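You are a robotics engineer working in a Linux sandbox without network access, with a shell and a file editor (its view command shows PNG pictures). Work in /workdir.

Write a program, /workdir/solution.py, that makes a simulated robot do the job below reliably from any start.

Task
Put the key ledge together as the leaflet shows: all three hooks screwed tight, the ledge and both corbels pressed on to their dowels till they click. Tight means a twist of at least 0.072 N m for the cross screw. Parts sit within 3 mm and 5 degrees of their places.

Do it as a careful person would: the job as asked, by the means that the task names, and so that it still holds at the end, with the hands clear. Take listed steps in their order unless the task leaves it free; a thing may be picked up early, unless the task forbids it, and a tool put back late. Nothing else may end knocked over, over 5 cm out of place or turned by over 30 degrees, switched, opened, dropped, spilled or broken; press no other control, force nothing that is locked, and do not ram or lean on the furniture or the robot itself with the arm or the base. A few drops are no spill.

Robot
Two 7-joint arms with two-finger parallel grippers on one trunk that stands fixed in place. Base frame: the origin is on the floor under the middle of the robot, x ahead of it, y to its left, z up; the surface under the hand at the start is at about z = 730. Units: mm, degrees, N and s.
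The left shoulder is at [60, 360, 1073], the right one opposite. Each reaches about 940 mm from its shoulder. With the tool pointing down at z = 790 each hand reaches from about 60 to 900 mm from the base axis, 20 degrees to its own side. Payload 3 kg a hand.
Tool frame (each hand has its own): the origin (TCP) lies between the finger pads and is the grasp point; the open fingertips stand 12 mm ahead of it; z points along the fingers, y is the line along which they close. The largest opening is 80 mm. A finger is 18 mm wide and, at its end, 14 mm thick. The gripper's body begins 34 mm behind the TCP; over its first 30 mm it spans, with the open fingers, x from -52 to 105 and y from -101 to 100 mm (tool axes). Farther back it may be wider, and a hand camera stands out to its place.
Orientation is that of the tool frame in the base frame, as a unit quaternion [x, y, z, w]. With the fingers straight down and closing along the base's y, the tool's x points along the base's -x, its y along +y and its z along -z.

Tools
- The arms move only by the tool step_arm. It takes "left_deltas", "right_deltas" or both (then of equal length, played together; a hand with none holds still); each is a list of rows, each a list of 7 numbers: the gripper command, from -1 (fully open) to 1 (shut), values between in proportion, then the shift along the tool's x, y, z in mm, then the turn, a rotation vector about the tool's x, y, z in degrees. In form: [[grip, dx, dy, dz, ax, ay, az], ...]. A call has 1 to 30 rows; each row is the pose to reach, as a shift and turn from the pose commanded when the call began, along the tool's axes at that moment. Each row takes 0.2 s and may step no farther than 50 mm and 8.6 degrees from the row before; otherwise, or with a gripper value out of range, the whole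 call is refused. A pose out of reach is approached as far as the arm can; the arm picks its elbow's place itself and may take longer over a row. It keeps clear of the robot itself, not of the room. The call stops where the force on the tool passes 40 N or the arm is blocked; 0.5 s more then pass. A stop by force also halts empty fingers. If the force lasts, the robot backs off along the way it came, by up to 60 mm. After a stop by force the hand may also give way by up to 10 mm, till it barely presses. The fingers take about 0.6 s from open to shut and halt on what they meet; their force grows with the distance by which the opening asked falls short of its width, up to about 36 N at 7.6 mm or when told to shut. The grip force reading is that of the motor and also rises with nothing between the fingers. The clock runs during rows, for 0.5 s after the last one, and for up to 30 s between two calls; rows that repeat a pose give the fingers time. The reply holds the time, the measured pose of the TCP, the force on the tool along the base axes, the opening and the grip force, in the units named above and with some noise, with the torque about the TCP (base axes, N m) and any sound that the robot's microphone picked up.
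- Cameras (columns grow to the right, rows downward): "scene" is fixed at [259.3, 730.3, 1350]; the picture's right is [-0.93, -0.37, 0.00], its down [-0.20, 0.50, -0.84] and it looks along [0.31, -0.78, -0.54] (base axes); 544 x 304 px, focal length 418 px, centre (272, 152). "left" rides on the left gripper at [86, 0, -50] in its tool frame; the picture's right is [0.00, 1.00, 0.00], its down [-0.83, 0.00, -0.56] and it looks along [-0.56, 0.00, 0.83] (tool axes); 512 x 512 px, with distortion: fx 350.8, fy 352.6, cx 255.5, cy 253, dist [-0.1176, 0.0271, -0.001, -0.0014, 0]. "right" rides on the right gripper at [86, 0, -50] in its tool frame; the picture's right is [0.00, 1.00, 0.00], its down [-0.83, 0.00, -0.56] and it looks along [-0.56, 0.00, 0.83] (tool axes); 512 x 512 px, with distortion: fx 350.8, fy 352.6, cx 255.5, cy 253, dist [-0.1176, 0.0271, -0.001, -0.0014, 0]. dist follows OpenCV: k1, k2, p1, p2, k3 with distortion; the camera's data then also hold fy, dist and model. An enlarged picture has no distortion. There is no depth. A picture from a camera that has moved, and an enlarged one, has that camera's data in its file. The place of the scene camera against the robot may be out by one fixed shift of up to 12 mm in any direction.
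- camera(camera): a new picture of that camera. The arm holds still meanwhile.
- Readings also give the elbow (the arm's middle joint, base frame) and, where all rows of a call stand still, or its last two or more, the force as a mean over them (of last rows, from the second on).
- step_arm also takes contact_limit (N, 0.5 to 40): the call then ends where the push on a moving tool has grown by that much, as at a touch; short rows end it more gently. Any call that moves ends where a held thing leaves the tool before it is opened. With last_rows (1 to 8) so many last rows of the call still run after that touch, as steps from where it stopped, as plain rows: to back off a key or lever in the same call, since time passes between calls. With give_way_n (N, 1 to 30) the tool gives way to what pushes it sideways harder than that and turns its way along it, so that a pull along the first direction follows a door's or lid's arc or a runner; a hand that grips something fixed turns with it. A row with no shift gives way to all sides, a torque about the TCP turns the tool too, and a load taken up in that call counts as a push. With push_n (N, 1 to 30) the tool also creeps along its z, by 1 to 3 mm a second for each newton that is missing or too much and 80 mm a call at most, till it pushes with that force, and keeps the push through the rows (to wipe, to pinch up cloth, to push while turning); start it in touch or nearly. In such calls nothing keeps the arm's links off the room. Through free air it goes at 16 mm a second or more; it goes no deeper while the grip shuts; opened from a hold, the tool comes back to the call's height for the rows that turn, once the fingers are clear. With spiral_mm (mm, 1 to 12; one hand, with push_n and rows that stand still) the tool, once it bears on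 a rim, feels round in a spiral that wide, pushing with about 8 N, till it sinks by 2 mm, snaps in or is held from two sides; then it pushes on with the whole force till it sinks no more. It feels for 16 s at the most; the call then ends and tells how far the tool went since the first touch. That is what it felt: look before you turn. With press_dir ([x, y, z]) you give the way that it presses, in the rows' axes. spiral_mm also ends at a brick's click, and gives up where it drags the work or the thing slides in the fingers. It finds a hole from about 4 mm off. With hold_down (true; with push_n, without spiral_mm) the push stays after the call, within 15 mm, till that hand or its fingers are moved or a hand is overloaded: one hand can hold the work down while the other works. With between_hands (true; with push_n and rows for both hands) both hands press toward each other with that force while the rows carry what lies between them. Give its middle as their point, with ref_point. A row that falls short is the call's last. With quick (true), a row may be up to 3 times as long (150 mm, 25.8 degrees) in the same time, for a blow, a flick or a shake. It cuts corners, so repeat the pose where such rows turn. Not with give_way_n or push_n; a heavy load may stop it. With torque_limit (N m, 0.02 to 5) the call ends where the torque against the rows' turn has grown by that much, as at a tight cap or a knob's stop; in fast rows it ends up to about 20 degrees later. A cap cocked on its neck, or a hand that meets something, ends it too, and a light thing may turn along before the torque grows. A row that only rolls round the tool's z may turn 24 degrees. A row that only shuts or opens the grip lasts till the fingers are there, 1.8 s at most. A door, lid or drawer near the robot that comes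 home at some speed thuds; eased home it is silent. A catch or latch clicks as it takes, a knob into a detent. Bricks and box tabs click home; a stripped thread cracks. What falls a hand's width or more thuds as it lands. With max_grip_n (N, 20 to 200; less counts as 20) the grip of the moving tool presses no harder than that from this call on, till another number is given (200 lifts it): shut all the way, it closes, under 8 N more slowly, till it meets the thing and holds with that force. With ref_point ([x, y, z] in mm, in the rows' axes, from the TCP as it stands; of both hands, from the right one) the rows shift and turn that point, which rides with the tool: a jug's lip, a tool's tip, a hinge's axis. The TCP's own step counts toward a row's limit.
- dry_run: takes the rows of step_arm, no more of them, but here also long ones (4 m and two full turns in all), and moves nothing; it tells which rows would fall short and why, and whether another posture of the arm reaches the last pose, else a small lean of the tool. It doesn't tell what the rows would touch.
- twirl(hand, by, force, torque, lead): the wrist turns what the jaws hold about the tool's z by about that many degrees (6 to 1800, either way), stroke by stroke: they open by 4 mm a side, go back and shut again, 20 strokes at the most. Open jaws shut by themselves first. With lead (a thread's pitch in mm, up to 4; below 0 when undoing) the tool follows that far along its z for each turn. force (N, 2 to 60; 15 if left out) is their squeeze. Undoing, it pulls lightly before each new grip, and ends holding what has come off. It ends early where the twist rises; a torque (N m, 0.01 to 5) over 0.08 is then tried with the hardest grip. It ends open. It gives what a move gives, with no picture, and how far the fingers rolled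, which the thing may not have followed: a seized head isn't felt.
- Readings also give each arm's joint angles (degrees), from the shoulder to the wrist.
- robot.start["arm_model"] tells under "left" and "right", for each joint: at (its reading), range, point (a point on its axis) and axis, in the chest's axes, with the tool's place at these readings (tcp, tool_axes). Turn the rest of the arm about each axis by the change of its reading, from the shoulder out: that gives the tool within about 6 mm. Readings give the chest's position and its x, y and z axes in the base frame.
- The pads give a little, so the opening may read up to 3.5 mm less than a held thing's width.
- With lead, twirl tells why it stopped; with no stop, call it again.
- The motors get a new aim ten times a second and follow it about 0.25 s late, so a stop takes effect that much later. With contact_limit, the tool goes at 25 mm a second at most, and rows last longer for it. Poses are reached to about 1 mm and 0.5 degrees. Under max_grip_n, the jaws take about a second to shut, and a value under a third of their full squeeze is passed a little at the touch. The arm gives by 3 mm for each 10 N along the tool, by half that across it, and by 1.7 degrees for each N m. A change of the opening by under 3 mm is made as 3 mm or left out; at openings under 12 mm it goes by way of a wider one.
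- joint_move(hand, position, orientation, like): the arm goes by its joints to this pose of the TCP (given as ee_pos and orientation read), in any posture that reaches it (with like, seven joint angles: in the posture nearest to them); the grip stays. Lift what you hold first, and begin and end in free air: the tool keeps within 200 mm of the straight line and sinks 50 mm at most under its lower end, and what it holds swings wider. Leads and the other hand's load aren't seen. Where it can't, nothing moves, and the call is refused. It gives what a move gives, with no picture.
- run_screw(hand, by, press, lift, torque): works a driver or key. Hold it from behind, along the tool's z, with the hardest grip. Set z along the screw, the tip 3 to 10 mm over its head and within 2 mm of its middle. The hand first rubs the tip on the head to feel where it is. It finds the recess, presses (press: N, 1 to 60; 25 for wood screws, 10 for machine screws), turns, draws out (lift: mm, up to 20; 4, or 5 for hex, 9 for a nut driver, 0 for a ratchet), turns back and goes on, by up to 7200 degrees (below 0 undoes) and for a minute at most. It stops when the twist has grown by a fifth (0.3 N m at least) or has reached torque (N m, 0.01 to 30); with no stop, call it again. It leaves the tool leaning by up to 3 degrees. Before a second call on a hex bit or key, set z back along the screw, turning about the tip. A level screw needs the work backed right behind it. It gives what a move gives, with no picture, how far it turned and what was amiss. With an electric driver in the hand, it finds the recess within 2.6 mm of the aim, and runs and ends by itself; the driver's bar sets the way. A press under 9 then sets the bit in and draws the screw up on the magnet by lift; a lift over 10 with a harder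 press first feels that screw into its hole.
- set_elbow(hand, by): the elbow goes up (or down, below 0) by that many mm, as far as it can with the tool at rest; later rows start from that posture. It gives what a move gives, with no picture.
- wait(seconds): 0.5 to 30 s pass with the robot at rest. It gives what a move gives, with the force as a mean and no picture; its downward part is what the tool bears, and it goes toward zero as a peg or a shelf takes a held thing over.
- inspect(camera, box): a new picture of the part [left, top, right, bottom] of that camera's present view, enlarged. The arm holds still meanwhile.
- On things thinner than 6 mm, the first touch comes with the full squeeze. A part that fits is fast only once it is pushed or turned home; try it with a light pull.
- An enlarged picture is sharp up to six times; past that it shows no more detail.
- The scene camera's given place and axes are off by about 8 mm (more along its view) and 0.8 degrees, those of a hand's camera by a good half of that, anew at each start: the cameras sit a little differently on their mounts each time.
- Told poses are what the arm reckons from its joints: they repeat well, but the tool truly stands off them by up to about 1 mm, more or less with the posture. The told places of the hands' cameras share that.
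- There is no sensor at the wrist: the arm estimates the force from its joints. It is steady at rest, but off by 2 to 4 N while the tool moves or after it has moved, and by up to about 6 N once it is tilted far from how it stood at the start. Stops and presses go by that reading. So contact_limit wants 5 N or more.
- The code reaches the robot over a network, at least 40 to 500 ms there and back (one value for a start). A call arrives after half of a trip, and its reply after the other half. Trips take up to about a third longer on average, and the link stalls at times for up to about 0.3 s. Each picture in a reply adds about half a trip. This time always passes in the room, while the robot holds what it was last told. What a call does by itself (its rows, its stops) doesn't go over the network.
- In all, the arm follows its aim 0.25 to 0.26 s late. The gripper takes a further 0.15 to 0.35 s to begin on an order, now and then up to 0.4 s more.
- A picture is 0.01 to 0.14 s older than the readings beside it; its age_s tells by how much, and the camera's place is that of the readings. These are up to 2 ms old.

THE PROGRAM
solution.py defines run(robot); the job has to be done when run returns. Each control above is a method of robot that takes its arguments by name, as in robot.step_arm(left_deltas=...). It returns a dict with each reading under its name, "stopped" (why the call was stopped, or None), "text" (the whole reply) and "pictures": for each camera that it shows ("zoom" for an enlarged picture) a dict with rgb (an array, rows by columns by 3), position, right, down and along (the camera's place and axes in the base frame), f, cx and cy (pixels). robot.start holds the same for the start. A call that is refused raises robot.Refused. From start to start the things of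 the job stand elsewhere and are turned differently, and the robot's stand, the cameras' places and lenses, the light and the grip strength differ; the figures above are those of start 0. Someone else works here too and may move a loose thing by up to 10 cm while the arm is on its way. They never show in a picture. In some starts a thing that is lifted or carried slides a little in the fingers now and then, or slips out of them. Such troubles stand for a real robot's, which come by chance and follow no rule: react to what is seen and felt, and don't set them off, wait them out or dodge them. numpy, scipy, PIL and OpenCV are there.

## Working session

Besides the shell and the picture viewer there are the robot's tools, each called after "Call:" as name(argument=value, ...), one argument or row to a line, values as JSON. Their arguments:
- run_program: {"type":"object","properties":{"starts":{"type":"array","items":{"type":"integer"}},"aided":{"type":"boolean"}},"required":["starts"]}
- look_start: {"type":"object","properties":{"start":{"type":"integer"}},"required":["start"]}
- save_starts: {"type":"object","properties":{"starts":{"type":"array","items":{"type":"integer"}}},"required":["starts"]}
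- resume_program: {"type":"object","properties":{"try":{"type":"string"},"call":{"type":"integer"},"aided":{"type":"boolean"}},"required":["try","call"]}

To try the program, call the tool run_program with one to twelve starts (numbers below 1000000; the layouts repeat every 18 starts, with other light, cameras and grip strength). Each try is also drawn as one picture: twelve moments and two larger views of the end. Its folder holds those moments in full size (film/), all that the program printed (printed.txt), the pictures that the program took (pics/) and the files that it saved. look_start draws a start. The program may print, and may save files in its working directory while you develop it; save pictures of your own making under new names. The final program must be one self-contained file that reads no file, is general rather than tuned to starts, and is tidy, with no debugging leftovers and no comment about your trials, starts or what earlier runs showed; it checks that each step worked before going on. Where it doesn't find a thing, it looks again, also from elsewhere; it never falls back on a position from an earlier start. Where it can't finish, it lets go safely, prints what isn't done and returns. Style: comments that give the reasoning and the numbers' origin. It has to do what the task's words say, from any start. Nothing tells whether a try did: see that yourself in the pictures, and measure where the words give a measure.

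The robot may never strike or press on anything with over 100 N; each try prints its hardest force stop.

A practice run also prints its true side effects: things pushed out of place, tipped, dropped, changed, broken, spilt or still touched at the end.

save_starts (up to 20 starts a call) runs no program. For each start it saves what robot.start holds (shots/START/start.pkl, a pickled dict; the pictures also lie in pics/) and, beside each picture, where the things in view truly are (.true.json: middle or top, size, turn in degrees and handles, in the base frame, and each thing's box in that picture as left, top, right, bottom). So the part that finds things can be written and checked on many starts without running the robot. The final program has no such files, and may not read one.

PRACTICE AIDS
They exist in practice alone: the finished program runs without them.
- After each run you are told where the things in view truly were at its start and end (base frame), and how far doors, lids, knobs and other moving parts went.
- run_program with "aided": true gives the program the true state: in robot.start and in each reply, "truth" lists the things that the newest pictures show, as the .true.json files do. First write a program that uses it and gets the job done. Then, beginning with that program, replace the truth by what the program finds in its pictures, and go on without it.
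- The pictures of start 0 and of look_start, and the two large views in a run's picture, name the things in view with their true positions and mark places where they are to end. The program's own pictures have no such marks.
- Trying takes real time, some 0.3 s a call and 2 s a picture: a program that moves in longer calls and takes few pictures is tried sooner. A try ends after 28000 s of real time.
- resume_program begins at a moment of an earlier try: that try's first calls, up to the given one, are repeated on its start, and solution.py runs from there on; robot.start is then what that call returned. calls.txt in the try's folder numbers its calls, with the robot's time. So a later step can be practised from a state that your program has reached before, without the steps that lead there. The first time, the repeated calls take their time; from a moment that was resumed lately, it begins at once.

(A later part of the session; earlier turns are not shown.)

```bash
cd /workdir; cat src/e_bench.py src/f_find.py; cat dev/rec.py dev/mk.sh
```

```text
# ---------------------------------------------------------------------- bench

class Relief:
    """The height of the highest solid over each square millimetre of the table."""

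    CORNER, SIZE = np.array([200, -750]), np.array([1000, 1500])

    def __init__(self, table, solids, holes=()):
        heights = np.full(self.SIZE, table, np.float32)
        for shape, pose in solids:
            for corners, planes in zip(shape.pieces, shape.planes):
                cells = self.cells(apply(pose, corners))
                (i0, j0), (i1, j1) = cells.min(axis=0), cells.max(axis=0) + 1
                x, y = np.mgrid[i0:i1, j0:j1] + self.CORNER[:, None, None]
                top, bottom = np.full(x.shape, np.inf), np.full(x.shape, -np.inf)
                for normal, offset in zip(planes[:, :3] @ pose[:3, :3].T, planes[:, 3]):
                    level = ((normal @ pose[:3, 3] - offset - x * normal[0] - y * normal[1])
                             / np.copysign(max(abs(normal[2]), 1e-6), normal[2]))
                    top, bottom = ((top, np.maximum(bottom, level)) if np.signbit(normal[2])
                                   else (np.minimum(top, level), bottom))
                heights[i0:i1, j0:j1] = np.maximum(heights[i0:i1, j0:j1], np.where(top >= bottom, top, table))
        for floor in holes:
            cv2.circle(heights, self.cells(floor)[::-1].tolist(), 5, float(floor[2]), -1)
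        self.grown = {0: heights}

    def cells(self, points):
        return np.clip(np.rint(points[..., :2] - self.CORNER), 0, self.SIZE - 1).astype(int)

    def height(self, points, beside=0):
        """Of the highest solid within that many mm beside each point."""
        if beside not in self.grown:
            self.grown[beside] = cv2.dilate(self.grown[0], disc(beside))
        cells = self.cells(points)
        return self.grown[beside][cells[..., 0], cells[..., 1]]

    def room(self, points, beside=0):
        """How far a set of points could sink."""
        return (points[..., 2] - self.height(points, beside)).min(axis=-1)

    def settle(self, shape, pose):
        return shifted(pose, -Z * self.room(apply(pose, shape.skin)))


# -------------------------------------------------------------------- finding

class EdgeMap:
    """For eight directions, how surely such an edge lies within slack (mm, near a point) of
    each pixel of a view. The lines of known solids are left out."""

    def __init__(self, view, point, slack, known=()):
        self.view = view
        self.shrink = min(1.0, 3 / (slack * view.scale(point)))
        tones = cv2.resize(view.tones, None, fx=self.shrink, fy=self.shrink, interpolation=cv2.INTER_AREA)
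        self.size = np.array(tones.shape[1::-1])
        gx, gy = cv2.Sobel(tones, -1, 1, 0) / 8, cv2.Sobel(tones, -1, 0, 1) / 8
        xx, xy, yy = (gx * gx).sum(axis=2), (gx * gy).sum(axis=2), (gy * gy).sum(axis=2)
        sure = np.clip((np.sqrt(xx + yy) - EDGE_FLOOR) / (1.5 * EDGE_FLOOR), 0, 1)
        twice = np.arctan2(2 * xy, xx - yy)
        for shape, pose in known:
            points, tangents = view.visible(shape, pose)
            ends = np.stack([apply(pose, points + k * shape.spacing * tangents) for k in (-0.5, 0.5)], axis=1)
            cv2.polylines(sure, list(np.rint(view.project(ends) * self.shrink).astype(np.int32)), False, 0, 4)
        reach = disc(max(1, round(0.6 * slack * view.scale(point) * self.shrink)))
        self.layers = np.array([cv2.GaussianBlur(cv2.dilate(
            sure * np.maximum(np.cos(twice - k * np.pi / 4), 0), reach), (0, 0), 1) for k in range(8)])
        self.layers[:, [0, -1]] = self.layers[:, :, [0, -1]] = 0.5  # what lies outside tells nothing

    def rate(self, shape, pose, shifts, others=()):
        """For the shape at pose plus each shift: mm of its lines that meet an edge, less those that don't."""
        middle = shifts[len(shifts) // 2]
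        pose, shifts = shifted(pose, middle), shifts - middle
        points, tangents = self.view.visible(shape, pose, others)
        stride = 1 + len(points) // 80
        points, tangents = apply(pose, points[::stride]), tangents[::stride] @ pose[:3, :3].T
        at = self.view.project(points)
        layer = np.rint(heading(self.view.project(points + tangents) - at) / 22.5 + 4).astype(int) % 8
        if np.abs(shifts).max() > 30:
            at = self.view.project(points + shifts[:, None])
        else:  # a short shift moves all of the shape alike in the picture
            centre = apply(pose, shape.middle)
            at = at + (self.view.project(centre + shifts) - self.view.project(centre))[:, None]
        return (2 * self.look_up(self.layers, at, layer) - 1).sum(axis=1) * stride * shape.spacing

    def look_up(self, layers, pixels, layer):
        cells = ((pixels + 0.5) * self.shrink).astype(int)
        return layers[layer, np.clip(cells[..., 1], 0, self.size[1] - 1), np.clip(cells[..., 0], 0, self.size[0] - 1)]


def grid(reach, step, axes=(X, Y)):
    steps = np.arange(-(reach // step), reach // step + 1) * step
    return np.array(list(product(steps, repeat=len(axes)))) @ np.array(axes)


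def search(views, shape, poses, shifts, slack, others=()):
    """Of the poses, each with all shifts, the one whose lines lie best on the views' edges."""
    maps = [EdgeMap(view, poses[0][:3, 3], slack) for view in views]
    rates = np.array([sum(m.rate(shape, pose, shifts, m.view.fingers + list(others)) for m in maps) for pose in poses])
    i, j = np.unravel_index(rates.argmax(), rates.shape)
    return shifted(poses[i], shifts[j])


def find_board(views, table):
    """The back board, which lies about the middle of the blue mat; None if it isn't seen."""
    ground = np.stack(np.broadcast_arrays(*np.mgrid[300:1150:4, -750:750:4], table + MAT_HEIGHT), axis=-1)
    blueness = np.zeros(ground.shape[:2])
    for view in views:
        pixels = view.project(ground)
        red, _, blue = view.sample(cv2.blur(view.rgb, (3, 3)), pixels).astype(float).transpose(2, 0, 1)
        blueness = np.maximum(blueness, view.inside(pixels) * blue / (red + 3))
    # How blue the mat looks depends on the light: take the limit that gives it its true size.
    boxes = []
    for limit in (1.0, 1.1, 1.25, 1.5):
        mask = cv2.morphologyEx((blueness > limit).astype(np.uint8), cv2.MORPH_OPEN, disc(2))
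        count, labels, stats, _ = cv2.connectedComponentsWithStats(cv2.morphologyEx(mask, cv2.MORPH_CLOSE, disc(4)))
        if count > 1:
            cells = ground[labels == 1 + stats[1:, cv2.CC_STAT_AREA].argmax()]
            middle, size, yaw = cv2.minAreaRect(cells[:, :2].astype(np.float32))
            boxes.append((np.abs(np.sort(size) - MAT_SIZE).sum(), middle, yaw + 90 * (size[0] > size[1])))
    if not boxes or min(boxes)[0] > 150:
        return None
    _, middle, yaw = min(boxes)
    poses = [frame([*middle, table + MAT_HEIGHT], rot(Z, yaw + flip + turn))
             for flip in (0, 180) for turn in range(-6, 7, 2)]
    board = search(views, BOARD, poses, grid(60, 5), 7)
    shares = [refine([view], BOARD, board, [6, 6, 1, 0.5, 0.5, 1], [10, 8, 6, 4, 3, 2, 1.5])[1] for view in views]
    return board if max(shares) > 0.6 else None


def covered(view, solids):
    """The pixels that show these solids or lie just beside them."""
    mask = np.zeros(view.rgb.shape[:2], np.uint8)
    for shape, pose in solids:
        outlines = [shape.skin] if len(shape.pieces) == 1 else shape.pieces
        for local in (apply(inv(view.pose) @ pose, outline) for outline in outlines):
            local = local[local[:, 2] > 0.7 * np.hypot(local[:, 0], local[:, 1])]
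            if len(local) > 2:
                cv2.fillConvexPoly(mask, cv2.convexHull(view.pixels(local).astype(np.int32)), 1)
    return cv2.dilate(mask, disc(6))


def guesses(kind, rests, spot, ground):
    """Ways in which a part may rest with its middle over a spot: flat, or tipped down a step in the ground."""
    around = grid(30, 3)
    heights = ground.height(spot + around)
    slope = np.linalg.lstsq(around[:, :2], heights - heights.mean(), rcond=None)[0]
    tips = [np.eye(3)]
    if np.linalg.norm(slope) > 0.05:
        tips.append(rot(np.cross(Z, np.r_[-slope, 0]), 16))
    for rest in rests:
        standing = kind.turned and abs(rest[2]) == 1
        yaws = np.arange(0, 360, min(20, 750 / kind.shape.size))
        for yaw, tip in [(0, tips[0])] if standing else product(yaws, tips):
            R = tip @ resting(rest, yaw)
            yield frame(spot - R @ kind.shape.middle, R)


def identify(maps, kind, rests, spot, ground, others):
    """The best fit of a kind of part somewhere about a spot."""
    shape, views = kind.shape, [m.view for m in maps]
    reach = min(0.5 * shape.size, 12 + 0.3 * shape.size)
    shifts, rated = grid(reach, max(2, reach / 8)), []
    for pose in guesses(kind, rests, spot, ground):
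        feet = apply(pose, np.vstack([shape.corners[::1 + len(shape.corners) // 80], shape.skin[::11]]))
        feet = feet[np.argsort(feet[:, 2])[:60]]
        settled = shifts - np.outer(ground.room(feet + shifts[:, None]), Z)
        rates = sum(m.rate(shape, pose, settled) for m in maps)
        rated.append((rates.max(), shifted(pose, settled[rates.argmax()])))
    rated.sort(key=lambda pair: -pair[0])
    sharp = max(0.5, 1.6 / max(view.scale(spot) for view in views))
    return max((refine(views, shape, pose, [3, 3, 1.5, 4, 4, 4], np.geomspace(min(4, reach / 4), sharp, 6), others)
                for _, pose in rated[:6 if kind.turned else 3]), key=worth)


def worth(match):
    """Of fits that match equally well, the one that explains more is the better."""
    return (match.share - 0.45) * match.length


def convincing(kind, match):
    return match.share > 0.62 and worth(match) > (25 if kind is SCREWS else 150)


def classify(maps, kinds, spot, ground, solids):
    """The kind of part that best explains the edges about a spot, and its fit."""
    probes = spot + grid(20, 10) - 8 * Z
    others = [(shape, pose) for shape, pose in solids
              if any(shape.hides(apply(inv(pose), m.view.eye), apply(inv(pose), probes)).any() for m in maps)]
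    offers = []
    for rests in (slice(1), slice(1, None)):  # most parts stand upright
        for kind in kinds:
            chosen = kind.rests[rests] if kind is not SCREWS else kind.rests * (not rests.start)
            if chosen:
                offers.append((kind, identify(maps, kind, chosen, spot, ground, others)))
        kind, match = max(offers, key=lambda offer: worth(offer[1]))
        if convincing(kind, match) and match.share > 0.7:
            break
    DEBUG(spot, offers)
    return kind, match


def find_parts(views, wanted, area, ground, flat, tall, closer):
    """Looks for the wanted kinds of part (a list) on the area (points); yields (kind, pose) pairs.

    A loose part shows as a spot where edges of several directions meet in all views, and which
    none of the known solids explains. Things may lie on the flat ones; the tall ones hide them.
    closer(spot) gives enlarged views of a spot that these don't show well enough."""
    wanted, tall = list(wanted), list(tall)
    area = area * (1, 1, 0) + np.outer(ground.height(area) + 12, Z)
    maps = [EdgeMap(view, view.on_level(view.centre, area[0, 2])[0], 3.5, flat) for view in views]
    crossings = [np.minimum(m.layers[:4], m.layers[4:]).max(axis=0) for m in maps]
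    pixels = [view.project(area) for view in views]
    untried, changed = np.ones(len(area), bool), True
    for _ in range(2 * len(wanted) + 5):
        if changed:
            busy, seen = np.zeros((2, len(maps), len(area)), np.float32)
            for k, (m, crossing, at) in enumerate(zip(maps, crossings, pixels)):
                free = 1 - cv2.resize(covered(m.view, m.view.fingers + tall), m.size.tolist())
                seen[k] = m.view.inside(at, 6) * m.look_up(free[None], at, 0)
                busy[k] = m.look_up(cv2.GaussianBlur(crossing * free, (0, 0), 2)[None], at, 0)
            activity, changed = (busy * seen).sum(axis=0) / (seen.sum(axis=0) + 0.7), False
        n = (activity * untried).argmax()
        if not wanted or activity[n] * untried[n] < 0.15:
            return
        spot, distance = area[n], np.linalg.norm((area - area[n])[:, :2], axis=1)
        untried &= distance > 12
        # The big parts keep the ring round their busiest spot busy as well; a screw doesn't.
        ring = activity[(distance > 14) & (distance < 35)]
        kinds = [kind for kind in dict.fromkeys(wanted) if kind is SCREWS or ring.max() > 0.15]
        DEBUG(spot, activity[n], ring.max(), ring.mean())
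        if not kinds:
            continue
        best = sorted((m for m, shows in zip(maps, seen) if shows[n]), key=lambda m: -m.view.scale(spot))[:4]
        kind, match = classify(best, kinds, spot, ground, flat + tall)
        if kind is SCREWS or not convincing(kind, match):
            if match.share < 0.42:
                continue
            spot = apply(match.pose, kind.shape.middle)
            close = [EdgeMap(view, spot, 1.5 if kind is SCREWS else 3) for view in closer(spot, kind)]
            kind, match = classify(close or best, [kind], spot, ground, flat + tall)
        skin = apply(match.pose, kind.shape.skin)
        if convincing(kind, match) and all(shape.distance(apply(inv(pose), skin)).min() > -3 for shape, pose in tall):
            yield kind, match.pose
            wanted.remove(kind)
            tall.append((kind.shape, match.pose))
            untried &= kind.shape.distance(apply(inv(match.pose), area)) > 6
            changed = True


# ---- dev only
import pickle, time, traceback, os
np.set_printoptions(suppress=True, precision=2, linewidth=170)
LOG = []
REPLAY = None  # (tape file, calls)
LIMIT, CPU_LIMIT = 600, 400  # seconds of real and of processor time for a test
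T0 = time.time()
def log(*a):
    with open('log.txt', 'a') as f: f.write(f'{time.time()-T0:5.0f} ' + ' '.join(str(x) for x in a) + '\n')
class TimeUp(BaseException): pass
def time_up(*a): raise TimeUp()
def pack(r):
    return {**r, 'pictures': {k: {**p, 'rgb': cv2.imencode('.png', p['rgb'])[1]} for k, p in (r.get('pictures') or {}).items()}}
def unpack(r):
    return {**r, 'pictures': {k: {**p, 'rgb': p['rgb'] if p['rgb'].ndim == 3 else cv2.imdecode(p['rgb'], 1)} for k, p in (r.get('pictures') or {}).items()}}
def vpack(v):
    d = dict(v.__dict__); d.pop('tones'); d['rgb'] = cv2.imencode('.png', v.rgb)[1]; return d
class Recorder:
    def __init__(s, robot):
        s.robot, s.start, s.Refused, s.tape, s.old = robot, robot.start, robot.Refused, [], []
        if REPLAY:
            s.start, old = pickle.load(open(REPLAY[0], 'rb')); s.old = old[:REPLAY[1]]
        s.truth = s.start.get('truth'); s.t = 0
    def __getattr__(s, name):
        def f(**kw):
            n = len(s.tape)
            if n < len(s.old) and s.old[n][0] != name:
                if name in ('step_arm', 'dry_run'):
                    log('replay: extra', name, n); return dict([r for m, k, r in s.tape if m == name and not isinstance(r, str)][-1])
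                while n < len(s.old) and s.old[n][0] in ('step_arm', 'dry_run'): log('replay: skipped', n + 1); s.tape.append(s.old[n]); n += 1
            if n < len(s.old):
                if s.old[n][0] != name: raise RuntimeError(f'replay differs at {n+1}: {s.old[n][0]} vs {name}')
                r = s.old[n][2]
                if isinstance(r, str): s.tape.append(s.old[n]); raise s.Refused(r)
                if n + 1 == len(s.old): log('---- live from here')
            else:
                try: r = getattr(s.robot, name)(**kw)
                except s.robot.Refused as e:
                    s.tape.append((name, kw, str(e))); log('REFUSED', name, e); raise
            s.tape.append((name, kw, r if n < len(s.old) else pack(r)))
            if r.get('truth'): s.truth = r['truth']
            s.t = r.get('time') or s.t
            extra = [l for l in r['text'].split('\n') if not l.startswith(('time:', 'left_', 'right_', 'chest ', 'truth', 'taken')) and 'joints allow' not in l and 'every row is in reach' not in l and 'cy of its own' not in l]
            if extra and name not in ('camera', 'inspect'): log(f'  [{len(s.tape)} {name} t={r.get("time")}]', ' | '.join(extra)[:500].replace("; the commanded pose now lies on the row's line, as far along as the tool got", ''))
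            return unpack(r)
        return f
def dump(name, view, items, others=()):
    im = np.ascontiguousarray(view.rgb[:, :, ::-1]).copy()
    for shape, pose in items:
        p, t = view.visible(shape, pose, view.fingers + list(others))
        if len(p):
            for u in view.project(apply(pose, p)):
                cv2.circle(im, (int(round(u[0] * 16)), int(round(u[1] * 16))), 12, (0, 255, 0), -1, cv2.LINE_AA, 4)
    dump.n = getattr(dump, 'n', 0) + 1
    cv2.imwrite(f'd{dump.n:03d}_{name}.jpg', im)
def recorded(main):
    def run(robot):
        import signal, threading
        guard = threading.Timer(LIMIT + 200, os._exit, [3]); guard.daemon = True; guard.start()
        try:
            signal.signal(signal.SIGALRM, time_up); signal.signal(signal.SIGPROF, time_up)
            signal.setitimer(signal.ITIMER_REAL, LIMIT); signal.setitimer(signal.ITIMER_PROF, CPU_LIMIT)
        except ValueError: log('no signals')
        rec = Recorder(robot)
        try: main(rec)
        except (Exception, TimeUp): log(traceback.format_exc()); print(traceback.format_exc()[-200:])
        signal.setitimer(signal.ITIMER_REAL, 0); signal.setitimer(signal.ITIMER_PROF, 0); guard.cancel()
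        log('end; robot time', rec.t, 'cpu', round(time.process_time()))
        pickle.dump((rec.start, rec.tape), open('tape.pkl', 'wb'))
    return run
#!/bin/bash
cd /workdir; cat src/[a-z]_*.py dev/rec.py "$@" > solution.py; python3 -c "import solution"
```

```bash
cd /workdir; cat dev/e8.py dev/k8.py dev/k2.py dev/dv.py
```

```text
SURVEY=((-40,300,0,-10,330),(0,300,80,-10,330),(-110,120,60,-5,320),(-110,120,-60,-5,320),(-10,110,-70,0,190),(-10,110,70,0,190),(-10,80,0,15,260))
def calibrate(hand, board, views):
    m0=hand.mount
    place=lambda v:(lambda x:(frame(x[6:9])@board@frame(R=rot(Z,x[9])),v.tool@m0@nudge(x)))
    x,t=fit([(v,BOARD,place(v),v.fingers) for v in views],[5,5,8,1,1,1,5,5,2,1],[10,10,8,6,4,3,2,1,1])
    log(hand.name,'BA',x,t[:,0]/np.maximum(t[:,1],1))
    board=place(views[0])(x)[0]; m0=m0@nudge(x)
    hand.mount=m0
    hand.open(24); fv=[hand.zoom(apply(hand.pose,box_corners((-9,9),(-24,24),(-6,12))),2)]
    hand.open(70); fv+=[hand.zoom(apply(hand.pose,box_corners((-9,9),sorted((35*s,49*s)),(-6,12))),4) for s in (1,-1)]
    pad=lambda v,s:(lambda x:(frame(s*v.gap/2*Y),m0@nudge(x)))
    x,t=fit([(v,BOARD,place(v),v.fingers) for v in views]+[(v,PADS[s],pad(v,s),()) for v in fv for s in (1,-1)],[3,3,3,.5,.5,.5,3,3,3,1],[2,2,1.5,1,.7,.5,.4,.3])
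    log(hand.name,'joint',x,t[:,0]/np.maximum(t[:,1],1))
    board=place(views[0])(x)[0]; hand.mount=m0@nudge(x); log(' board',board[:3,3],turn_vector(board),'mount',hand.mount[:3,3])
    for v in views: v.mount=hand.mount
    return board,fv
def main(robot):
    rd=dict(robot.start); L,R=Hand(robot,'left',rd),Hand(robot,'right',rd); out={}
    for h in (L,R): h.move(frame((420,h.side*190,1090),DOWN),settle=3)
    out['first']=[L.picture(),R.picture()]; T=list(robot.truth or [])
    b0=find_board(out['first'],730); log('first',b0[:3,3],turn_vector(b0))
    for h,o in ((R,L),(L,R)):
        o.move(frame((380,o.side*470,1030),DOWN)); views=[]
        for x,y,yaw,lean,d in SURVEY:
            G=h.viewpoints(apply(b0,(x,h.side*y,15)),d,yaw,lean)[0]
            h.move(G,settle=3); views.append(h.picture()); T+=robot.truth or []
        b,fv=calibrate(h,b0,views); out[h.name]=views; out[h.name+'pads']=fv; out[h.name+'board']=b
    out={k:[vpack(v) for v in x] if isinstance(x,list) else x for k,x in out.items()}
    out['truth']=list({(t['name'],tuple(t['centre'])):t for t in T}.values())
    pickle.dump(out,open('views.pkl','wb'))
    # where the fingers end
    P=np.r_[apply(b,(-215,230,0))[:2],0]
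    if all(np.hypot(*(np.array(t['centre'][:2])-P[:2]+(30,0)))>130 for t in out['truth']):
        L.shut()
        for lean in (0,30,45,-25):
            G=frame(P+(0,0,730+25),upright(180,-lean)) if lean<0 else frame(P+(0,0,730+25),upright(0,lean)); G=frame(G[:3,3],upright(-90,lean))
            L.move(shifted(G,100*Z),G,settle=3); hit=L.touch(-20*Z,6,0.7); L.call('wait',seconds=.5); log('touch',lean,hit,L.pose[2,3]-730,L.read('force'),L.gap); L.move(shifted(L.aim,100*Z))
run=recorded(main)
exec(open('dev/dv.py').read())
import time
VERB=len(sys.argv)<4
def DEBUG(spot,*a):
    if VERB: print('   ',spot.round(),*([f'{k.name} {f.share:.2f} {worth(f):.0f}' for k,f in a[0]] if len(a)==1 else np.round(a,2)),end='\n' if len(a)==1 else '')
ims=[]
convincing=lambda kind,m: (m.share>0.5 and worth(m)>15) if kind is SCREWS else (m.share>.62 and worth(m)>150)
for s in map(int,sys.argv[1:]):
    d=load(f'022_start{s}'); B=d['leftboard']; views=d['left']+d['right']; t0=time.process_time()
    mat,sh,_=refine(views,MAT,B,[3,3,1,.01,.01,.3],[5,3,2,1.5],[(BOARD,B)]); o=f'mat {(inv(B)@mat)[:3,3]} {sh:.2f}'
    wide=d['first']+d['left'][:4]+d['right'][:4]
    for v,h in zip(d['first'],('left','right')): v.mount=d[h][0].mount
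    ledge=refine(views,LEDGE,mat@frame((120,0,0)),[2,8,1,.1,1,.5],[8,5,3,2,1.5],[(BOARD,B),(MAT,mat)]); o+=f' ledge {ledge.pose[:3,3]} {ledge.share:.2f}'
    p=search(d['right'][:4],DRIVER,[mat@frame((-3,-290,12),resting(DRIVERS.rests[0],180+a)) for a in range(-9,10,3)],grid(30,3),3.5)
    p=search(d['right'][:4],DRIVER,[mat@frame((-3,-290,12),resting(DRIVERS.rests[0],a)) for a in range(-9,10,3)],grid(30,3),3.5)
    drv=refine(d['right'][:4],DRIVER,p,[3,3,2,1,1,2],[4,3,2,1.5],[(MAT,mat)]); o+=f' driver {(inv(mat)@drv.pose)[:3,3]} {drv.pose[:3,2]} {drv.share:.2f}'
    p=search(wide,LEAFLET,[mat@frame((185,0,-8),rot(Z,a)) for a in range(-6,7,2)],np.array([(x,y,0) for x in range(-30,50,4) for y in range(-200,200,4)]),5,[(LEDGE,ledge.pose)])
    leaf=refine(wide,LEAFLET,p,[4,4,.5,.1,.1,1],[6,4,3,2],[(LEDGE,ledge.pose)]); t=[t for t in d['truth'] if t['name']=='leaflet'][0]
    o+=f' leaflet {apply(leaf.pose,(96.5,0,133))-t["centre"]} {heading(leaf.pose[:,0])-90-t["yaw"]:.1f} {leaf.share:.2f}'
    print(s,o,round(time.process_time()-t0,1))
    ground=Relief(mat[2,3]-8,[(MAT,mat),(BOARD,B)],apply(mat,STRIP_HOLES))
    area=apply(mat,np.mgrid[-300:260:3,-450:480:3,0:1].reshape(3,-1).T)
    found=list(find_parts(views,[HOOKS]*3+[CORBELS]*2+[SCREWS]*3,area,ground,[(MAT,mat),(BOARD,B)],[(LEDGE,ledge.pose),(DRIVER,drv.pose),(LEAFLET,leaf.pose)],lambda s,k:[]))
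    o=''
    for k,p in found:
        c=apply(p,k.shape.middle); T=[t for t in d['truth'] if t['name'].split()[-1]==k.name]; t=min(T,key=lambda t:np.linalg.norm(c-t['centre']))
        o+=f' {k.name[0]}{(c-t["centre"]).round()}y{wrap(heading(p[:,0])-90-t["yaw"]):.0f}t{angle(p[:3,2],Z)-t["tilt"]:.0f}'
    print('  ',len(found),o,round(time.process_time()-t0,1))
    if VERB: ims+=[overlay(v,[(k.shape,p) for k,p in found],1,r=8) for v in (d['left'][0],d['left'][2],d['right'][2])]
if ims: sheet(ims,3)
exec(open('dev/dv.py').read())
def startviews(s):
    st=pickle.load(open(f'shots/{s}/start.pkl','rb'))
    class R: start=st
    return [Hand(R,n,dict(st)).lens for n in ('left','right')]
def truth(s):
    seen={}
    for c in ['scene','left','right']:
        for t in json.load(open(f'shots/{s}/pics/000_{c}.true.json'))['things']: seen[(t['name'],tuple(t['centre']))]=t
    return list(seen.values())
def make(s):
    sh=Shape(5); a=np.radians(s[1]); f=np.array([s[0],0,s[3]]); u=np.array([np.sin(a),0,np.cos(a)])*297; w=s[2]*Y
    sh.loop(np.array([f-w,f+w,f+w+u,f-w+u])); return sh
if __name__=='__main__':
    ims=[]
    for s in (0,5,10,12,13,16):
        t=[t for t in truth(s) if t['name']=='leaflet'][0]; P=frame(t['centre'][:2]+[730],rot(Z,t['yaw']+90))
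        v=startviews(s)[1 if s in (0,16,13) else 0]; ims.append(overlay(v,[(make([-96.5,27,210,0]),P)],1,r=20)[::-1,::-1])
    sheet(ims,3)
import sys, json, glob, os, pickle
import numpy as np, cv2
np.set_printoptions(suppress=True, precision=2, linewidth=170)
for f in sorted(glob.glob('/workdir/src/[a-z]_*.py')): exec(compile(open(f).read(),f,'exec'))
def mkview(d):
    v=View.__new__(View); v.__dict__.update(d)
    if v.rgb.ndim<3: v.rgb=cv2.imdecode(v.rgb,1); v.tones=cv2.GaussianBlur(16*np.sqrt(v.rgb.astype(np.float32)+4),(0,0),0.7)
    return v
def overlay(view, items, k=1, others=(), r=12):
    im=cv2.resize(view.rgb,None,fx=k,fy=k,interpolation=cv2.INTER_CUBIC)[:,:,::-1].copy()
    for shape,pose in items:
        p,t=view.visible(shape,pose,others)
        if len(p):
            for u in (view.project(apply(pose,p))+0.5)*k-0.5:
                cv2.circle(im,(int(round(u[0]*16)),int(round(u[1]*16))),r,(0,255,0),-1,cv2.LINE_AA,4)
    return im
def sheet(ims,n,out='dev/m.png',scale=1):
    h=max(i.shape[0] for i in ims); w=max(i.shape[1] for i in ims)
    W=np.zeros((h*((len(ims)+n-1)//n),w*n,3),np.uint8)
    for k,i in enumerate(ims): W[h*(k//n):h*(k//n)+i.shape[0],w*(k%n):w*(k%n)+i.shape[1]]=i
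    if scale!=1: W=cv2.resize(W,None,fx=scale,fy=scale,interpolation=cv2.INTER_AREA)
    cv2.imwrite('/workdir/'+out,W)
def shapefit(groups, make, s0, sslack, reaches, perview=(0.5,0.05), pslack=(5,5,5,5,5,5)):
    """groups: [(views, pose)]; fits shape parameters, a pose per group and a small camera error per view."""
    from scipy.spatial import cKDTree
    views=[(v,g) for g,(vs,_) in enumerate(groups) for v in vs]
    ns,nx=len(s0),6*len(groups); n=ns+nx+6*len(views)
    z=np.r_[s0,np.zeros(n-ns)].astype(float); z0=z.copy()
    stiff=1/np.r_[sslack,np.tile(pslack,len(groups)),np.tile([perview[0]]*3+[perview[1]]*3,len(views))]**2
    for reach_mm in reaches:
        H=np.diag(stiff); g=stiff*(z0-z); hits=tot=0; rs=[]; out=[]
        shapes=[make(z[:ns])]+[make(z[:ns]+d) for d in 0.01*np.eye(ns)]
        for vi,(view,gi) in enumerate(views):
            o=ns+nx+6*vi; q0=ns+6*gi
            st=lambda z:(groups[gi][1]@nudge(z[q0:q0+6]),view.pose@nudge(z[o:o+6]))
            pose,cam=st(z); seen=inv(cam)@pose; out.append((view,view.pose@seen))
            p,t=view.visible(shapes[0],pose,view.fingers,cam)
            if len(p)<4: continue
            loc=apply(seen,p); sc=view.focal[0]/np.median(loc[:,2]); reach=max(reach_mm*sc,1.8)
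            at=view.pixels(loc); run=unit(view.pixels(apply(seen,p+.2*t))-at)
            miss,ac,stg=view.edges(at,run,reach)
            J=np.zeros((len(p),n)); eye=apply(inv(pose),cam[:3,3])
            for k in range(ns):
                q,_=shapes[k+1].lines(eye); d,i=cKDTree(q).query(p)
                J[:,k]=((view.pixels(apply(seen,q[i]))-at)*ac).sum(1)/0.01*(d<0.05)
            for k in list(range(q0,q0+6))+list(range(o,o+6)):
                zz=z.copy(); zz[k]+=0.01; pk,ck=st(zz)
                J[:,k]=((view.pixels(apply(inv(ck)@pk,p))-at)*ac).sum(1)/0.01
            wt=np.clip((stg-0.6*EDGE_FLOOR)/(2*EDGE_FLOOR),0,1)/(1+(miss/(0.4*reach))**2)/max(1.0,0.3*reach)**2
            H+=J.T@(J*wt[:,None]); g+=J.T@(miss*wt); hits+=((stg>EDGE_FLOOR)&(abs(miss)<1.2)).sum(); tot+=len(p); rs+=list(abs(miss[stg>EDGE_FLOOR]))
        z+=np.linalg.solve(H,g)
    print('share',round(hits/tot,2),'median px',round(np.median(rs),2))
    return z[:ns],[groups[k][1]@nudge(z[ns+6*k:ns+6*k+6]) for k in range(len(groups))],out,np.sqrt(np.diag(np.linalg.inv(H)))[:ns]
def load(run):
    d=pickle.load(open(f'/workdir/runs/{run}/views.pkl','rb'))
    return {k:[mkview(v) for v in x] if isinstance(x,list) and k!='truth' else x for k,x in d.items()}
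```

```bash
cd /workdir; cat dev/e3.py dev/e5.py dev/e4.py dev/e6.py dev/ecommon.py; ls runs | tail -30
```

```text
def tr(robot,name): return [(t['centre'],t['yaw'],t['tilt']) for t in robot.truth if t['name']==name]
def in_hand(hand,shape,rel,slack=(2,.3,2,.5,3,.5),starts=((0,0,0,0,0,0),)):
    v=hand.zoom(apply(hand.pose@rel,shape.corners),7)
    p,s=max((refine([v],shape,v.tool@nudge(d)@rel,slack,[2.5,2,1.5,1,.7,.5,.4,.3],about=v.tool) for d in starts),key=lambda r:r[1])
    new=inv(v.tool)@p; d=new@inv(rel); log(' in hand',d[:3,3],turn_vector(d),round(s,2)); dump('held',v,[(shape,p)]); return new
def pick(hand,shape,pose,grasp,width,free=(4,4,1,.5,.5,3)):
    G=pose@grasp
    hand.open(width+20); hand.move(frame([*hand.aim[:2,3],880],hand.aim[:3,:3]),shifted(G,Z*(880-G[2,3])),shifted(G,65*Z),settle=3)
    v=hand.zoom(apply(pose,shape.corners),10)
    p,s=refine([v],shape,pose,free,[4,3,2,1.5,1,.7,.5]); log(' seen',p[:3,3]-pose[:3,3],turn_vector(p@inv(pose)),round(s,2)); dump('seen',v,[(shape,p)])
    G=p@grasp; hand.move(shifted(G,30*Z),G,step=15); log(' gap',hand.shut(),hand.read('force'),hand.read('finger_force'))
    rel=inv(hand.pose)@p; hand.move(shifted(G,Z*(850-G[2,3])),step=20); return rel
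def place_hook(robot,L,board,pose,k,spot):
    seat=frame(POCKETS[k]+(BOARD_TOP-POCKET_DEPTH,))
    g=frame(spot,upright(180))
    if abs(L.roll(pose@g)+45)>155: g=frame(spot,upright(0))
    rel=pick(L,HOOK,pose,g,14)
    L.move(shifted(board@seat@inv(rel),60*Z),shifted(board@seat@inv(rel),14*Z),settle=3)
    rel=in_hand(L,HOOK,rel,starts=[(0,0,0,0,a,0) for a in (-5,0,5)]); log('  true',tr(robot,'key hook')); b,v=local_board(L,board,[(HOOK,L.pose@rel)])
    G=b@seat@inv(rel); L.move(shifted(G,7*Z)); L.trim(G); log('  miss',L.pose[:3,3]-G[:3,3],turn_vector(inv(G)@L.pose))
    hit=L.touch(-9*Z,5,0.7); L.call('wait',seconds=0.5); log('hook down',hit,L.pose[:3,3]-G[:3,3],L.read('force'))
    L.open(34); L.move(shifted(L.aim,50*Z),step=20,settle=3)
    b,v=local_board(L,board,[(HOOK,b@seat)]); v=L.zoom(apply(b@seat,HOOK.corners))
    p,s=refine([v],HOOK,b@seat,[2,2,2,3,3,3],[3,2,1.5,1,.7,.5]); d=inv(b@seat)@p; log('hook at',d[:3,3],turn_vector(d),round(s,2),tr(robot,'key hook')); dump('placed',v,[(HOOK,p)])
    for _ in range(3):
        if d[2,3]<0.6 and np.linalg.norm(turn_vector(d)[:2])<1.5: break
        G=frame(apply(p,spot),(b@seat@g)[:3,:3]); L.move(G,step=15); L.shut(); miss=apply(p,(0,0,0))-apply(b@seat,(0,0,0)); miss[2]=0
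        G=shifted(L.pose,-miss+0.5*Z); L.move(shifted(L.aim,-miss+0.5*Z)); L.trim(G); log(' moved',L.pose[:3,3]-G[:3,3],L.read('force')); L.open(34); L.move(shifted(L.aim,50*Z),step=20,settle=3)
        v=L.zoom(apply(b@seat,HOOK.corners)); p,s=refine([v],HOOK,b@seat,[2,2,2,3,3,3],[3,2,1.5,1,.7,.5]); d=inv(b@seat)@p; log('hook at',d[:3,3],turn_vector(d),round(s,2),tr(robot,'key hook'))
def place_screw(robot,L,board,pose,k):
    hole=frame((POCKETS[k][0]+13,POCKETS[k][1],20))
    rel=pick(L,SCREW,pose,frame((0,0,19.5+8),upright(-90)),9,(4,4,1,.1,.1,.1))
    Rm=upright(-180); G=frame(apply(board@hole,(0,0,0))-Rm@rel[:3,3],Rm)
    L.move(shifted(G,60*Z),shifted(G,10*Z),settle=3)
    rel=in_hand(L,SCREW,rel,(2,.3,.5,.5,3,.01)); hk=board@frame(POCKETS[k]+(16,))
    v=L.zoom(apply(hk,box_corners((0,24),(-9,9),(0,4))),6); p,s=refine([v],HOOK,hk,[2,2,.7,.2,.2,1],[2,1.5,1,.7,.5,.4],[(SCREW,v.tool@rel)]); log(' hook seen',(inv(hk)@p)[:3,3],round(s,2)); dump('hole',v,[(HOOK,p)])
    G=frame(apply(p,(13,0,4))-Rm@rel[:3,3],Rm); L.move(shifted(G,3*Z)); L.trim(G); log('  miss',L.pose[:3,3]-G[:3,3])
    L.zoom(apply(L.pose@rel,SCREW.corners))
    hit=L.touch(-18*Z,5,0.7); L.call('wait',seconds=0.5); log('screw down',hit,L.pose[:3,3]-G[:3,3],L.read('force'),len(robot.tape))
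    v=L.zoom(apply(L.pose@rel,SCREW.corners)); dump('in',v,[]); log(tr(robot,'cross screw'))
    return rel,G
def main(robot):
    rd=dict(robot.start); L,R=Hand(robot,'left',rd),Hand(robot,'right',rd)
    T=robot.truth; get=lambda n:[t for t in T if t['name']==n]
    b0=frame(get('back board')[0]['centre'][:2]+[738])
    R.move(frame((400,-430,1030),DOWN))
    board=calibrate(L,b0)
    pv=[]
    for yaw,lean in ((0,0),(-90,0),(0,25)):
        L.move(L.viewpoint(apply(board,(-20,95,19)),170,upright(yaw,lean)),settle=4); pv.append(L.zoom(apply(board,box_corners((-49,1),(85,105),[19])),3))
    pickle.dump(([v.__dict__ for v in pv],board),open('views.pkl','wb'))
    hooks=[truth_pose(t) for t in get('key hook') if t['tilt']==0]
    for k,(pose,spot) in enumerate(zip(hooks[:1],((-15,0,17),(-12,0,38)))): place_hook(robot,L,board,pose,k,spot)
    pose=truth_pose(max(get('cross screw'),key=lambda t:t['centre'][1])); pose=frame([*pose[:2,3],board[2,3]])
    rel,G=place_screw(robot,L,board,pose,0)
    if 'after' in globals(): after(robot,L,R,board,rel,G)
run=recorded(main)
def after(robot,L,R,board,rel,G):
    def st(): return [x for x in tr(robot,'cross screw') if abs(x[0][0]-634)<8],[x for x in tr(robot,'key hook') if abs(x[0][0]-621)<8],tr(robot,'back board')
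    L.open(16); L.move(shifted(L.aim,70*Z),frame((450,330,950),upright(-90)))
    calibrate(R,board)
    drv=frame(apply(board,(-2,-290,16)),rot(Y,90))
    front=frame((0,0,-38),np.array([Z,Y,-X]).T)@frame(R=rot(X,180))
    front=inv(drv)@frame(apply(drv,(0,0,-38)),upright(180))
    for tries in range(4):
        R.open(60); R.move(frame([*apply(drv,(0,0,-38))[:2],950 if not tries else 870],upright(180)),shifted(drv@front,110*Z),settle=3)
        v=R.zoom(apply(drv,DRIVER.corners)); p,s=refine([v],DRIVER,drv,[4,4,1,.01,1,2],[4,3,2,1.5,1,.7,.5],[(MAT,board)]); log('driver',p[:3,3],p[:3,2],s); dump('drv',v,[(DRIVER,p)])
        G=frame(apply(p,(0,0,-38)),upright(heading(p[:3,2])+180)); R.move(shifted(G,40*Z),G,step=20); log('gap',R.shut()); relR=inv(R.pose)@p
        try:
            if not tries: R.move(shifted(G,110*Z),step=20)
            else:
                for h in (10,30,60,110): R.move(shifted(G,h*Z),step=20); log(h,R.gap,tr(robot,'cross screwdriver'))
            break
        except Trouble as e: log(e)
    H=frame((540,-80,890),upright(90,-45)); R.move(H,settle=3); log(tr(robot,'cross screwdriver'))
    d=R.pose@relR; 
    def axial(d): 
        z=d[:3,2]; y=unit(np.cross(z,R.pose[:3,2])); return frame(apply(d,(0,0,-80)),np.array([np.cross(y,z),y,z]).T)
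    A=axial(d); L.open(60); L.move(A@frame((0,0,-150)),A@frame((0,0,-70)),settle=3)
    v=L.zoom(apply(d,DRIVER.corners)); v2=R.picture(); p,s=refine([v,v2],DRIVER,d,[3,3,3,2,2,2],[4,3,2,1.5,1,.7,.5],R_parts(R)); log('handover',p[:3,3]-d[:3,3],angle(p[:3,2],d[:3,2]),s); dump('drv',v,[(DRIVER,p)]); dump('drv',v2,[(DRIVER,p)])
    A=axial(p); L.move(A@frame((0,0,-40)),A,step=15); log('gap',L.shut(),L.read('force'),R.read('force')); relL=inv(L.pose)@p
    R.open(60); R.move(R.aim@frame((0,0,-80)),frame((450,-330,950),upright(90))); log(len(robot.tape))
    head=apply(board,(-11,95,19+1+5+4))
    G=frame(head-upright(-180)@apply(relL,(0,0,99)),upright(-180))
    L.move(frame(L.aim[:3,3]+(0,40,110),upright(-90)),shifted(G,70*Z),shifted(G,25*Z),settle=3)
    v=L.zoom(apply(L.pose@relL,DRIVER.corners[DRIVER.corners[:,2]>-30]))
    p,s=refine([v],DRIVER,v.tool@relL,[2,1,2,1,2,.01],[4,3,2,1.5,1,.7,.5],about=v.tool); new=inv(v.tool)@p; log('in hand',apply(relL,(0,0,99)),apply(new,(0,0,99)),new[:3,2],s); dump('drv',v,[(DRIVER,p)]); relL=new
    tip=apply(v.tool@relL,(0,0,99)); v=L.zoom(np.array([tip,head-10*Z]),10); sc=frame(head-22*Z)
    p,s=refine([v],SCREW,sc,[2,2,.5,.1,.1,.01],[2,1.5,1,.7,.5,.3],[(HOOK,board@frame((-24,95,16))),(BOARD,board)]); log('head',apply(p,(0,0,22)),s,st()); dump('tip',v,[(DRIVER,v.tool@relL),(SCREW,p)])
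    G=frame(apply(p,(0,0,22+5))-upright(-180)@apply(relL,(0,0,99)),upright(-180)); L.move(G,step=10); L.trim(G); log(len(robot.tape))
    dump('tip',L.zoom(np.array([head+5*Z,head-10*Z]),8),[])
    if 'after2' in globals(): after2(robot,L,R,board,relL,head,st)
def R_parts(R): return fingers_at(R.pose,R.gap)+[(PALM,R.pose)]
def after2(robot,L,R,board,relL,head,st):
    for k in range(3):
        r=L.call('run_screw',hand='left',by=7200,press=10,lift=4,torque=0.2); L.aim=L.pose; log(L.pose[:3,3],attitude(L.pose),L.read('force'),L.read('torque'),robot.t)
        dump('tip',L.zoom(np.array([head+5*Z,head-10*Z]),8),[]); log(st())
        if 'minute' not in r['text'] and k: break
    relL=relL@frame((0,0,-10)); tip=apply(relL,(0,0,99))
    def reset(z):
        L.move(shifted(L.aim,12*Z),step=6)
        G=frame(np.r_[head[:2]+(-0.5,0),z]-upright(-180)@tip,upright(-180)); L.move(shifted(G,6*Z),turn=20); L.move(G,step=5); L.trim(G)
        dump('tip',L.zoom(np.array([head+5*Z,head-10*Z]),8),[])
    for k,tq in enumerate((0.2,0.2,0.3,0.5)):
        reset(768); t0=robot.t
        r=L.call('run_screw',hand='left',by=7200,press=10,lift=4,torque=tq); L.aim=L.pose; log(tq,L.pose[:3,3],attitude(L.pose),L.read('force'),L.read('torque'),robot.t-t0)
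        dump('tip',L.zoom(np.array([head+5*Z,head-10*Z]),8),[]); log(st(),len(robot.tape))
def after(robot,L,R,board,rel,G):
    axis=L.pose@frame(rel[:3,3]*(1,0,0)); z0=770.8
    def st(): return [x for x in tr(robot,'cross screw') if abs(x[0][0]-634)<8],[x for x in tr(robot,'key hook') if abs(x[0][0]-621)<8],tr(robot,'back board')
    at=lambda a,z=z0:frame([*axis[:2,3],z],axis[:3,:3]@rot(Z,a))
    L.open(14); log('open',L.gap,st()); 
    for k in range(3):
        L.move(at(-20),turn=20,settle=1); L.shut(); t0=L.read('torque'); L.move(at(20),turn=10); log(k,'gap',L.gap,'T',t0,L.read('torque'),L.read('force'),st(),robot.t); L.open(14)
    for k in range(3):
        L.move(at(-20),turn=20,settle=1); r=L.call('twirl',hand='left',by=40,force=15,lead=0.8); L.aim=L.pose; log(k,'twirl gap',L.gap,turn_vector(inv(axis)@L.pose),L.pose[:3,3],st(),robot.t)
    dump('x',L.zoom(apply(L.pose@rel,SCREW.corners)),[])
    def strokes(n,a=24):
        rows=[]
        def row(g,ang): L.grip=g; rows.extend(L.rows([at(ang)]))
        op=1-15/40
        for _ in range(n):
            row(op,0);row(op,-a);row(op,-a);row(1,-a);row(1,0);row(1,a);row(op,a)
        r=L.call('step_arm',left_deltas=rows); L.aim=at(a); L.rebase()
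        log('strokes',L.pose[:3,3],L.read('torque'),st(),robot.t)
    L.move(at(20))
    for k in range(8): strokes(4,23.9)
    dump('x',L.zoom(apply(L.pose@rel,SCREW.corners)),[])
    for k in range(16):
        L.move(at(-24),turn=20,settle=1); r=L.call('twirl',hand='left',by=48,force=15,lead=0.8,torque=0.1); L.aim=L.pose; log(k,'twirl',turn_vector(inv(axis)@L.pose)[2],L.pose[:3,3],st(),robot.t)
        if k%4==3: dump('x',L.zoom(apply(L.pose@rel,SCREW.corners)),[])
    L.open(16); axis=shifted(axis,np.array([-2.0,0,0])); z0=770.5
    at=lambda a,z=770.5:frame([*axis[:2,3],z],axis[:3,:3]@rot(Z,a))
    def probe(name,z,**kw):
        L.open(16); L.move(at(-26,z),turn=20); L.move(at(-22,z)); L.grip=1.; L.play([L.aim]*6,**kw); T=[L.read('torque')[2]]
        for a in (-11,0,11,22):
            r=L.play([at(a-5.5,z),at(a,z)]); T.append(L.read('torque')[2])
        L.call('wait',seconds=1); log(name,'gap',L.gap,L.read('finger_force'),'Tz',np.array(T),L.read('torque')[2],st()[0],st()[2])
    for f in (20,28,200,200): probe(f'grip {f}',770.5,max_grip_n=f)
    L.open(16); dump('x',L.zoom(apply(L.pose@rel,SCREW.corners)),[])
    for lim in (0.1,0.15,0.2,0.3):
        L.open(16); L.move(at(-26),turn=20); L.move(at(-22)); L.shut(); r=L.play([at(a) for a in range(-18,23,4)],torque_limit=lim); log('limit',lim,r['stopped'],st()[0])
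    L.open(16); L.move(at(0),at(0,830))
    for k in range(2): probe('air',830)
    for lim in (0.04,0.07,0.1,0.15):
        L.move(at(-26,830),turn=20); L.move(at(-22,830)); L.shut(); r=L.play([at(a,830) for a in range(-18,23,4)],torque_limit=lim); log('air limit',lim,r['stopped'])
def main(robot):
    rd=dict(robot.start); L,R=Hand(robot,'left',rd),Hand(robot,'right',rd)
    T=robot.truth; get=lambda n:[t for t in T if t['name']==n]
    b0=frame(get('back board')[0]['centre'][:2]+[738])
    L.move(frame((400,430,1030),DOWN))
    board=calibrate(R,b0)
    drv=frame(apply(board,(-2,-290,15)),rot(Y,90)); V=[]
    for z,size,poses in ((-52,60,((0,30,230),(90,30,230),(90,-25,260),(-90,-25,260),(0,-30,280),(180,-20,260))),(92,10,((0,30,170),(90,-25,220),(90,30,170)))):
        for yaw,lean,d in poses:
            c=apply(drv,(0,0,z)); G=R.viewpoint(c,d,upright(yaw,lean))
            if G[2,3]<800 or R.stretch(G)>712: log('skip',yaw,lean,G[2,3]); continue
            R.move(frame([*R.aim[:2,3],max(880,R.aim[2,3])],R.aim[:3,:3]),frame([*G[:2,3],max(880,G[2,3])],G[:3,:3]),G,settle=4)
            V.append(R.zoom(apply(drv,[(0,0,z-size),(0,0,z+size)]),18 if size>20 else 3))
    pickle.dump(([v.__dict__ for v in V],board,drv),open('views.pkl','wb'))
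run=recorded(main)
def truth_pose(t):
    T=frame(t['centre'],rot(Z,t['yaw']+90)); return T@frame((0,0,-t['size'][2]/2))
def calibrate(hand, board):
    views=[]
    for yaw,lean,d,y in ((0,25,300,80),(-80,0,190,110),(70,0,190,110),(0,0,190,80)):
        hand.move(hand.viewpoint(apply(board,(-10,hand.side*y,19)),d,upright(hand.side*yaw,lean)),settle=3)
        views.append(hand.picture())
    m0=hand.mount
    place=lambda v:(lambda x:(frame(x[6:9])@board@frame(R=rot(Z,x[9])),v.tool@m0@nudge(x)))
    x,t=fit([(v,BOARD,place(v),v.fingers) for v in views],[5,5,8,1,1,1,5,5,2,1],[10,10,8,6,4,3,2,1,1])
    log(hand.name,'BA',x,t[:,0]/t[:,1])
    board=place(views[0])(x)[0]; m0=m0@nudge(x)
    hand.mount=m0
    hand.open(24); fv=[hand.zoom(apply(hand.pose,box_corners((-9,9),(-24,24),(-6,12))),2)]
    hand.open(70); fv+=[hand.zoom(apply(hand.pose,box_corners((-9,9),sorted((35*s,49*s)),(-6,12))),4) for s in (1,-1)]
    pad=lambda v,s:(lambda x:(frame(s*v.gap/2*Y),m0@nudge(x)))
    x,t=fit([(v,BOARD,place(v),v.fingers) for v in views]+[(v,PADS[s],pad(v,s),()) for v in fv for s in (1,-1)],[3,3,3,.5,.5,.5,3,3,3,1],[2,2,1.5,1,.7,.5,.4,.3])
    log(hand.name,'joint',x,t[:,0]/np.maximum(t[:,1],1))
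    board=place(views[0])(x)[0]; hand.mount=m0@nudge(x); log(' board',board[:3,3],'mount',hand.mount[:3,3])
    for v in views:
        v.mount=hand.mount; b,s=refine([v],BOARD,board,[2,2,2,.3,.3,.5],[1.5,1,.7,.5]); log('  view',b[:3,3],turn_vector(b),round(s,2))
    return board
def local_board(hand,board,others=(),name='board'):
    v=hand.picture(); b,s=refine([v],BOARD,board,[1.5,1.5,1.5,.1,.1,.2],[2,1.5,1,.7,.5],others,about=frame(hand.pose[:3,3]))
    log(' local board',b[:3,3],turn_vector(b),round(s,2)); return b,v
def in_hand(hand,shape,rel,slack=(2,.3,2,.5,3,.5)):
    v=hand.zoom(apply(hand.pose@rel,shape.corners),5)
    p,s=refine([v],shape,v.tool@rel,slack,[2,1.5,1,.7,.5,.4,.3],about=v.tool)
    new=inv(v.tool)@p; d=new@inv(rel); log(' in hand',d[:3,3],turn_vector(d),round(s,2)); dump('held',v,[(shape,p)]); return new
004_start0
005_start0
005_start4
006_start0
007_start0
008_start13
008_start14
009_start0
010_start0
011_start0
012_start0
013_start0
014_start0
015_start0
016_start0
017_start0
018_start7
019_start0
022_start0
022_start10
022_start12
022_start14
022_start15
022_start17
022_start2
022_start3
022_start5
022_start6
022_start8
022_start9
```

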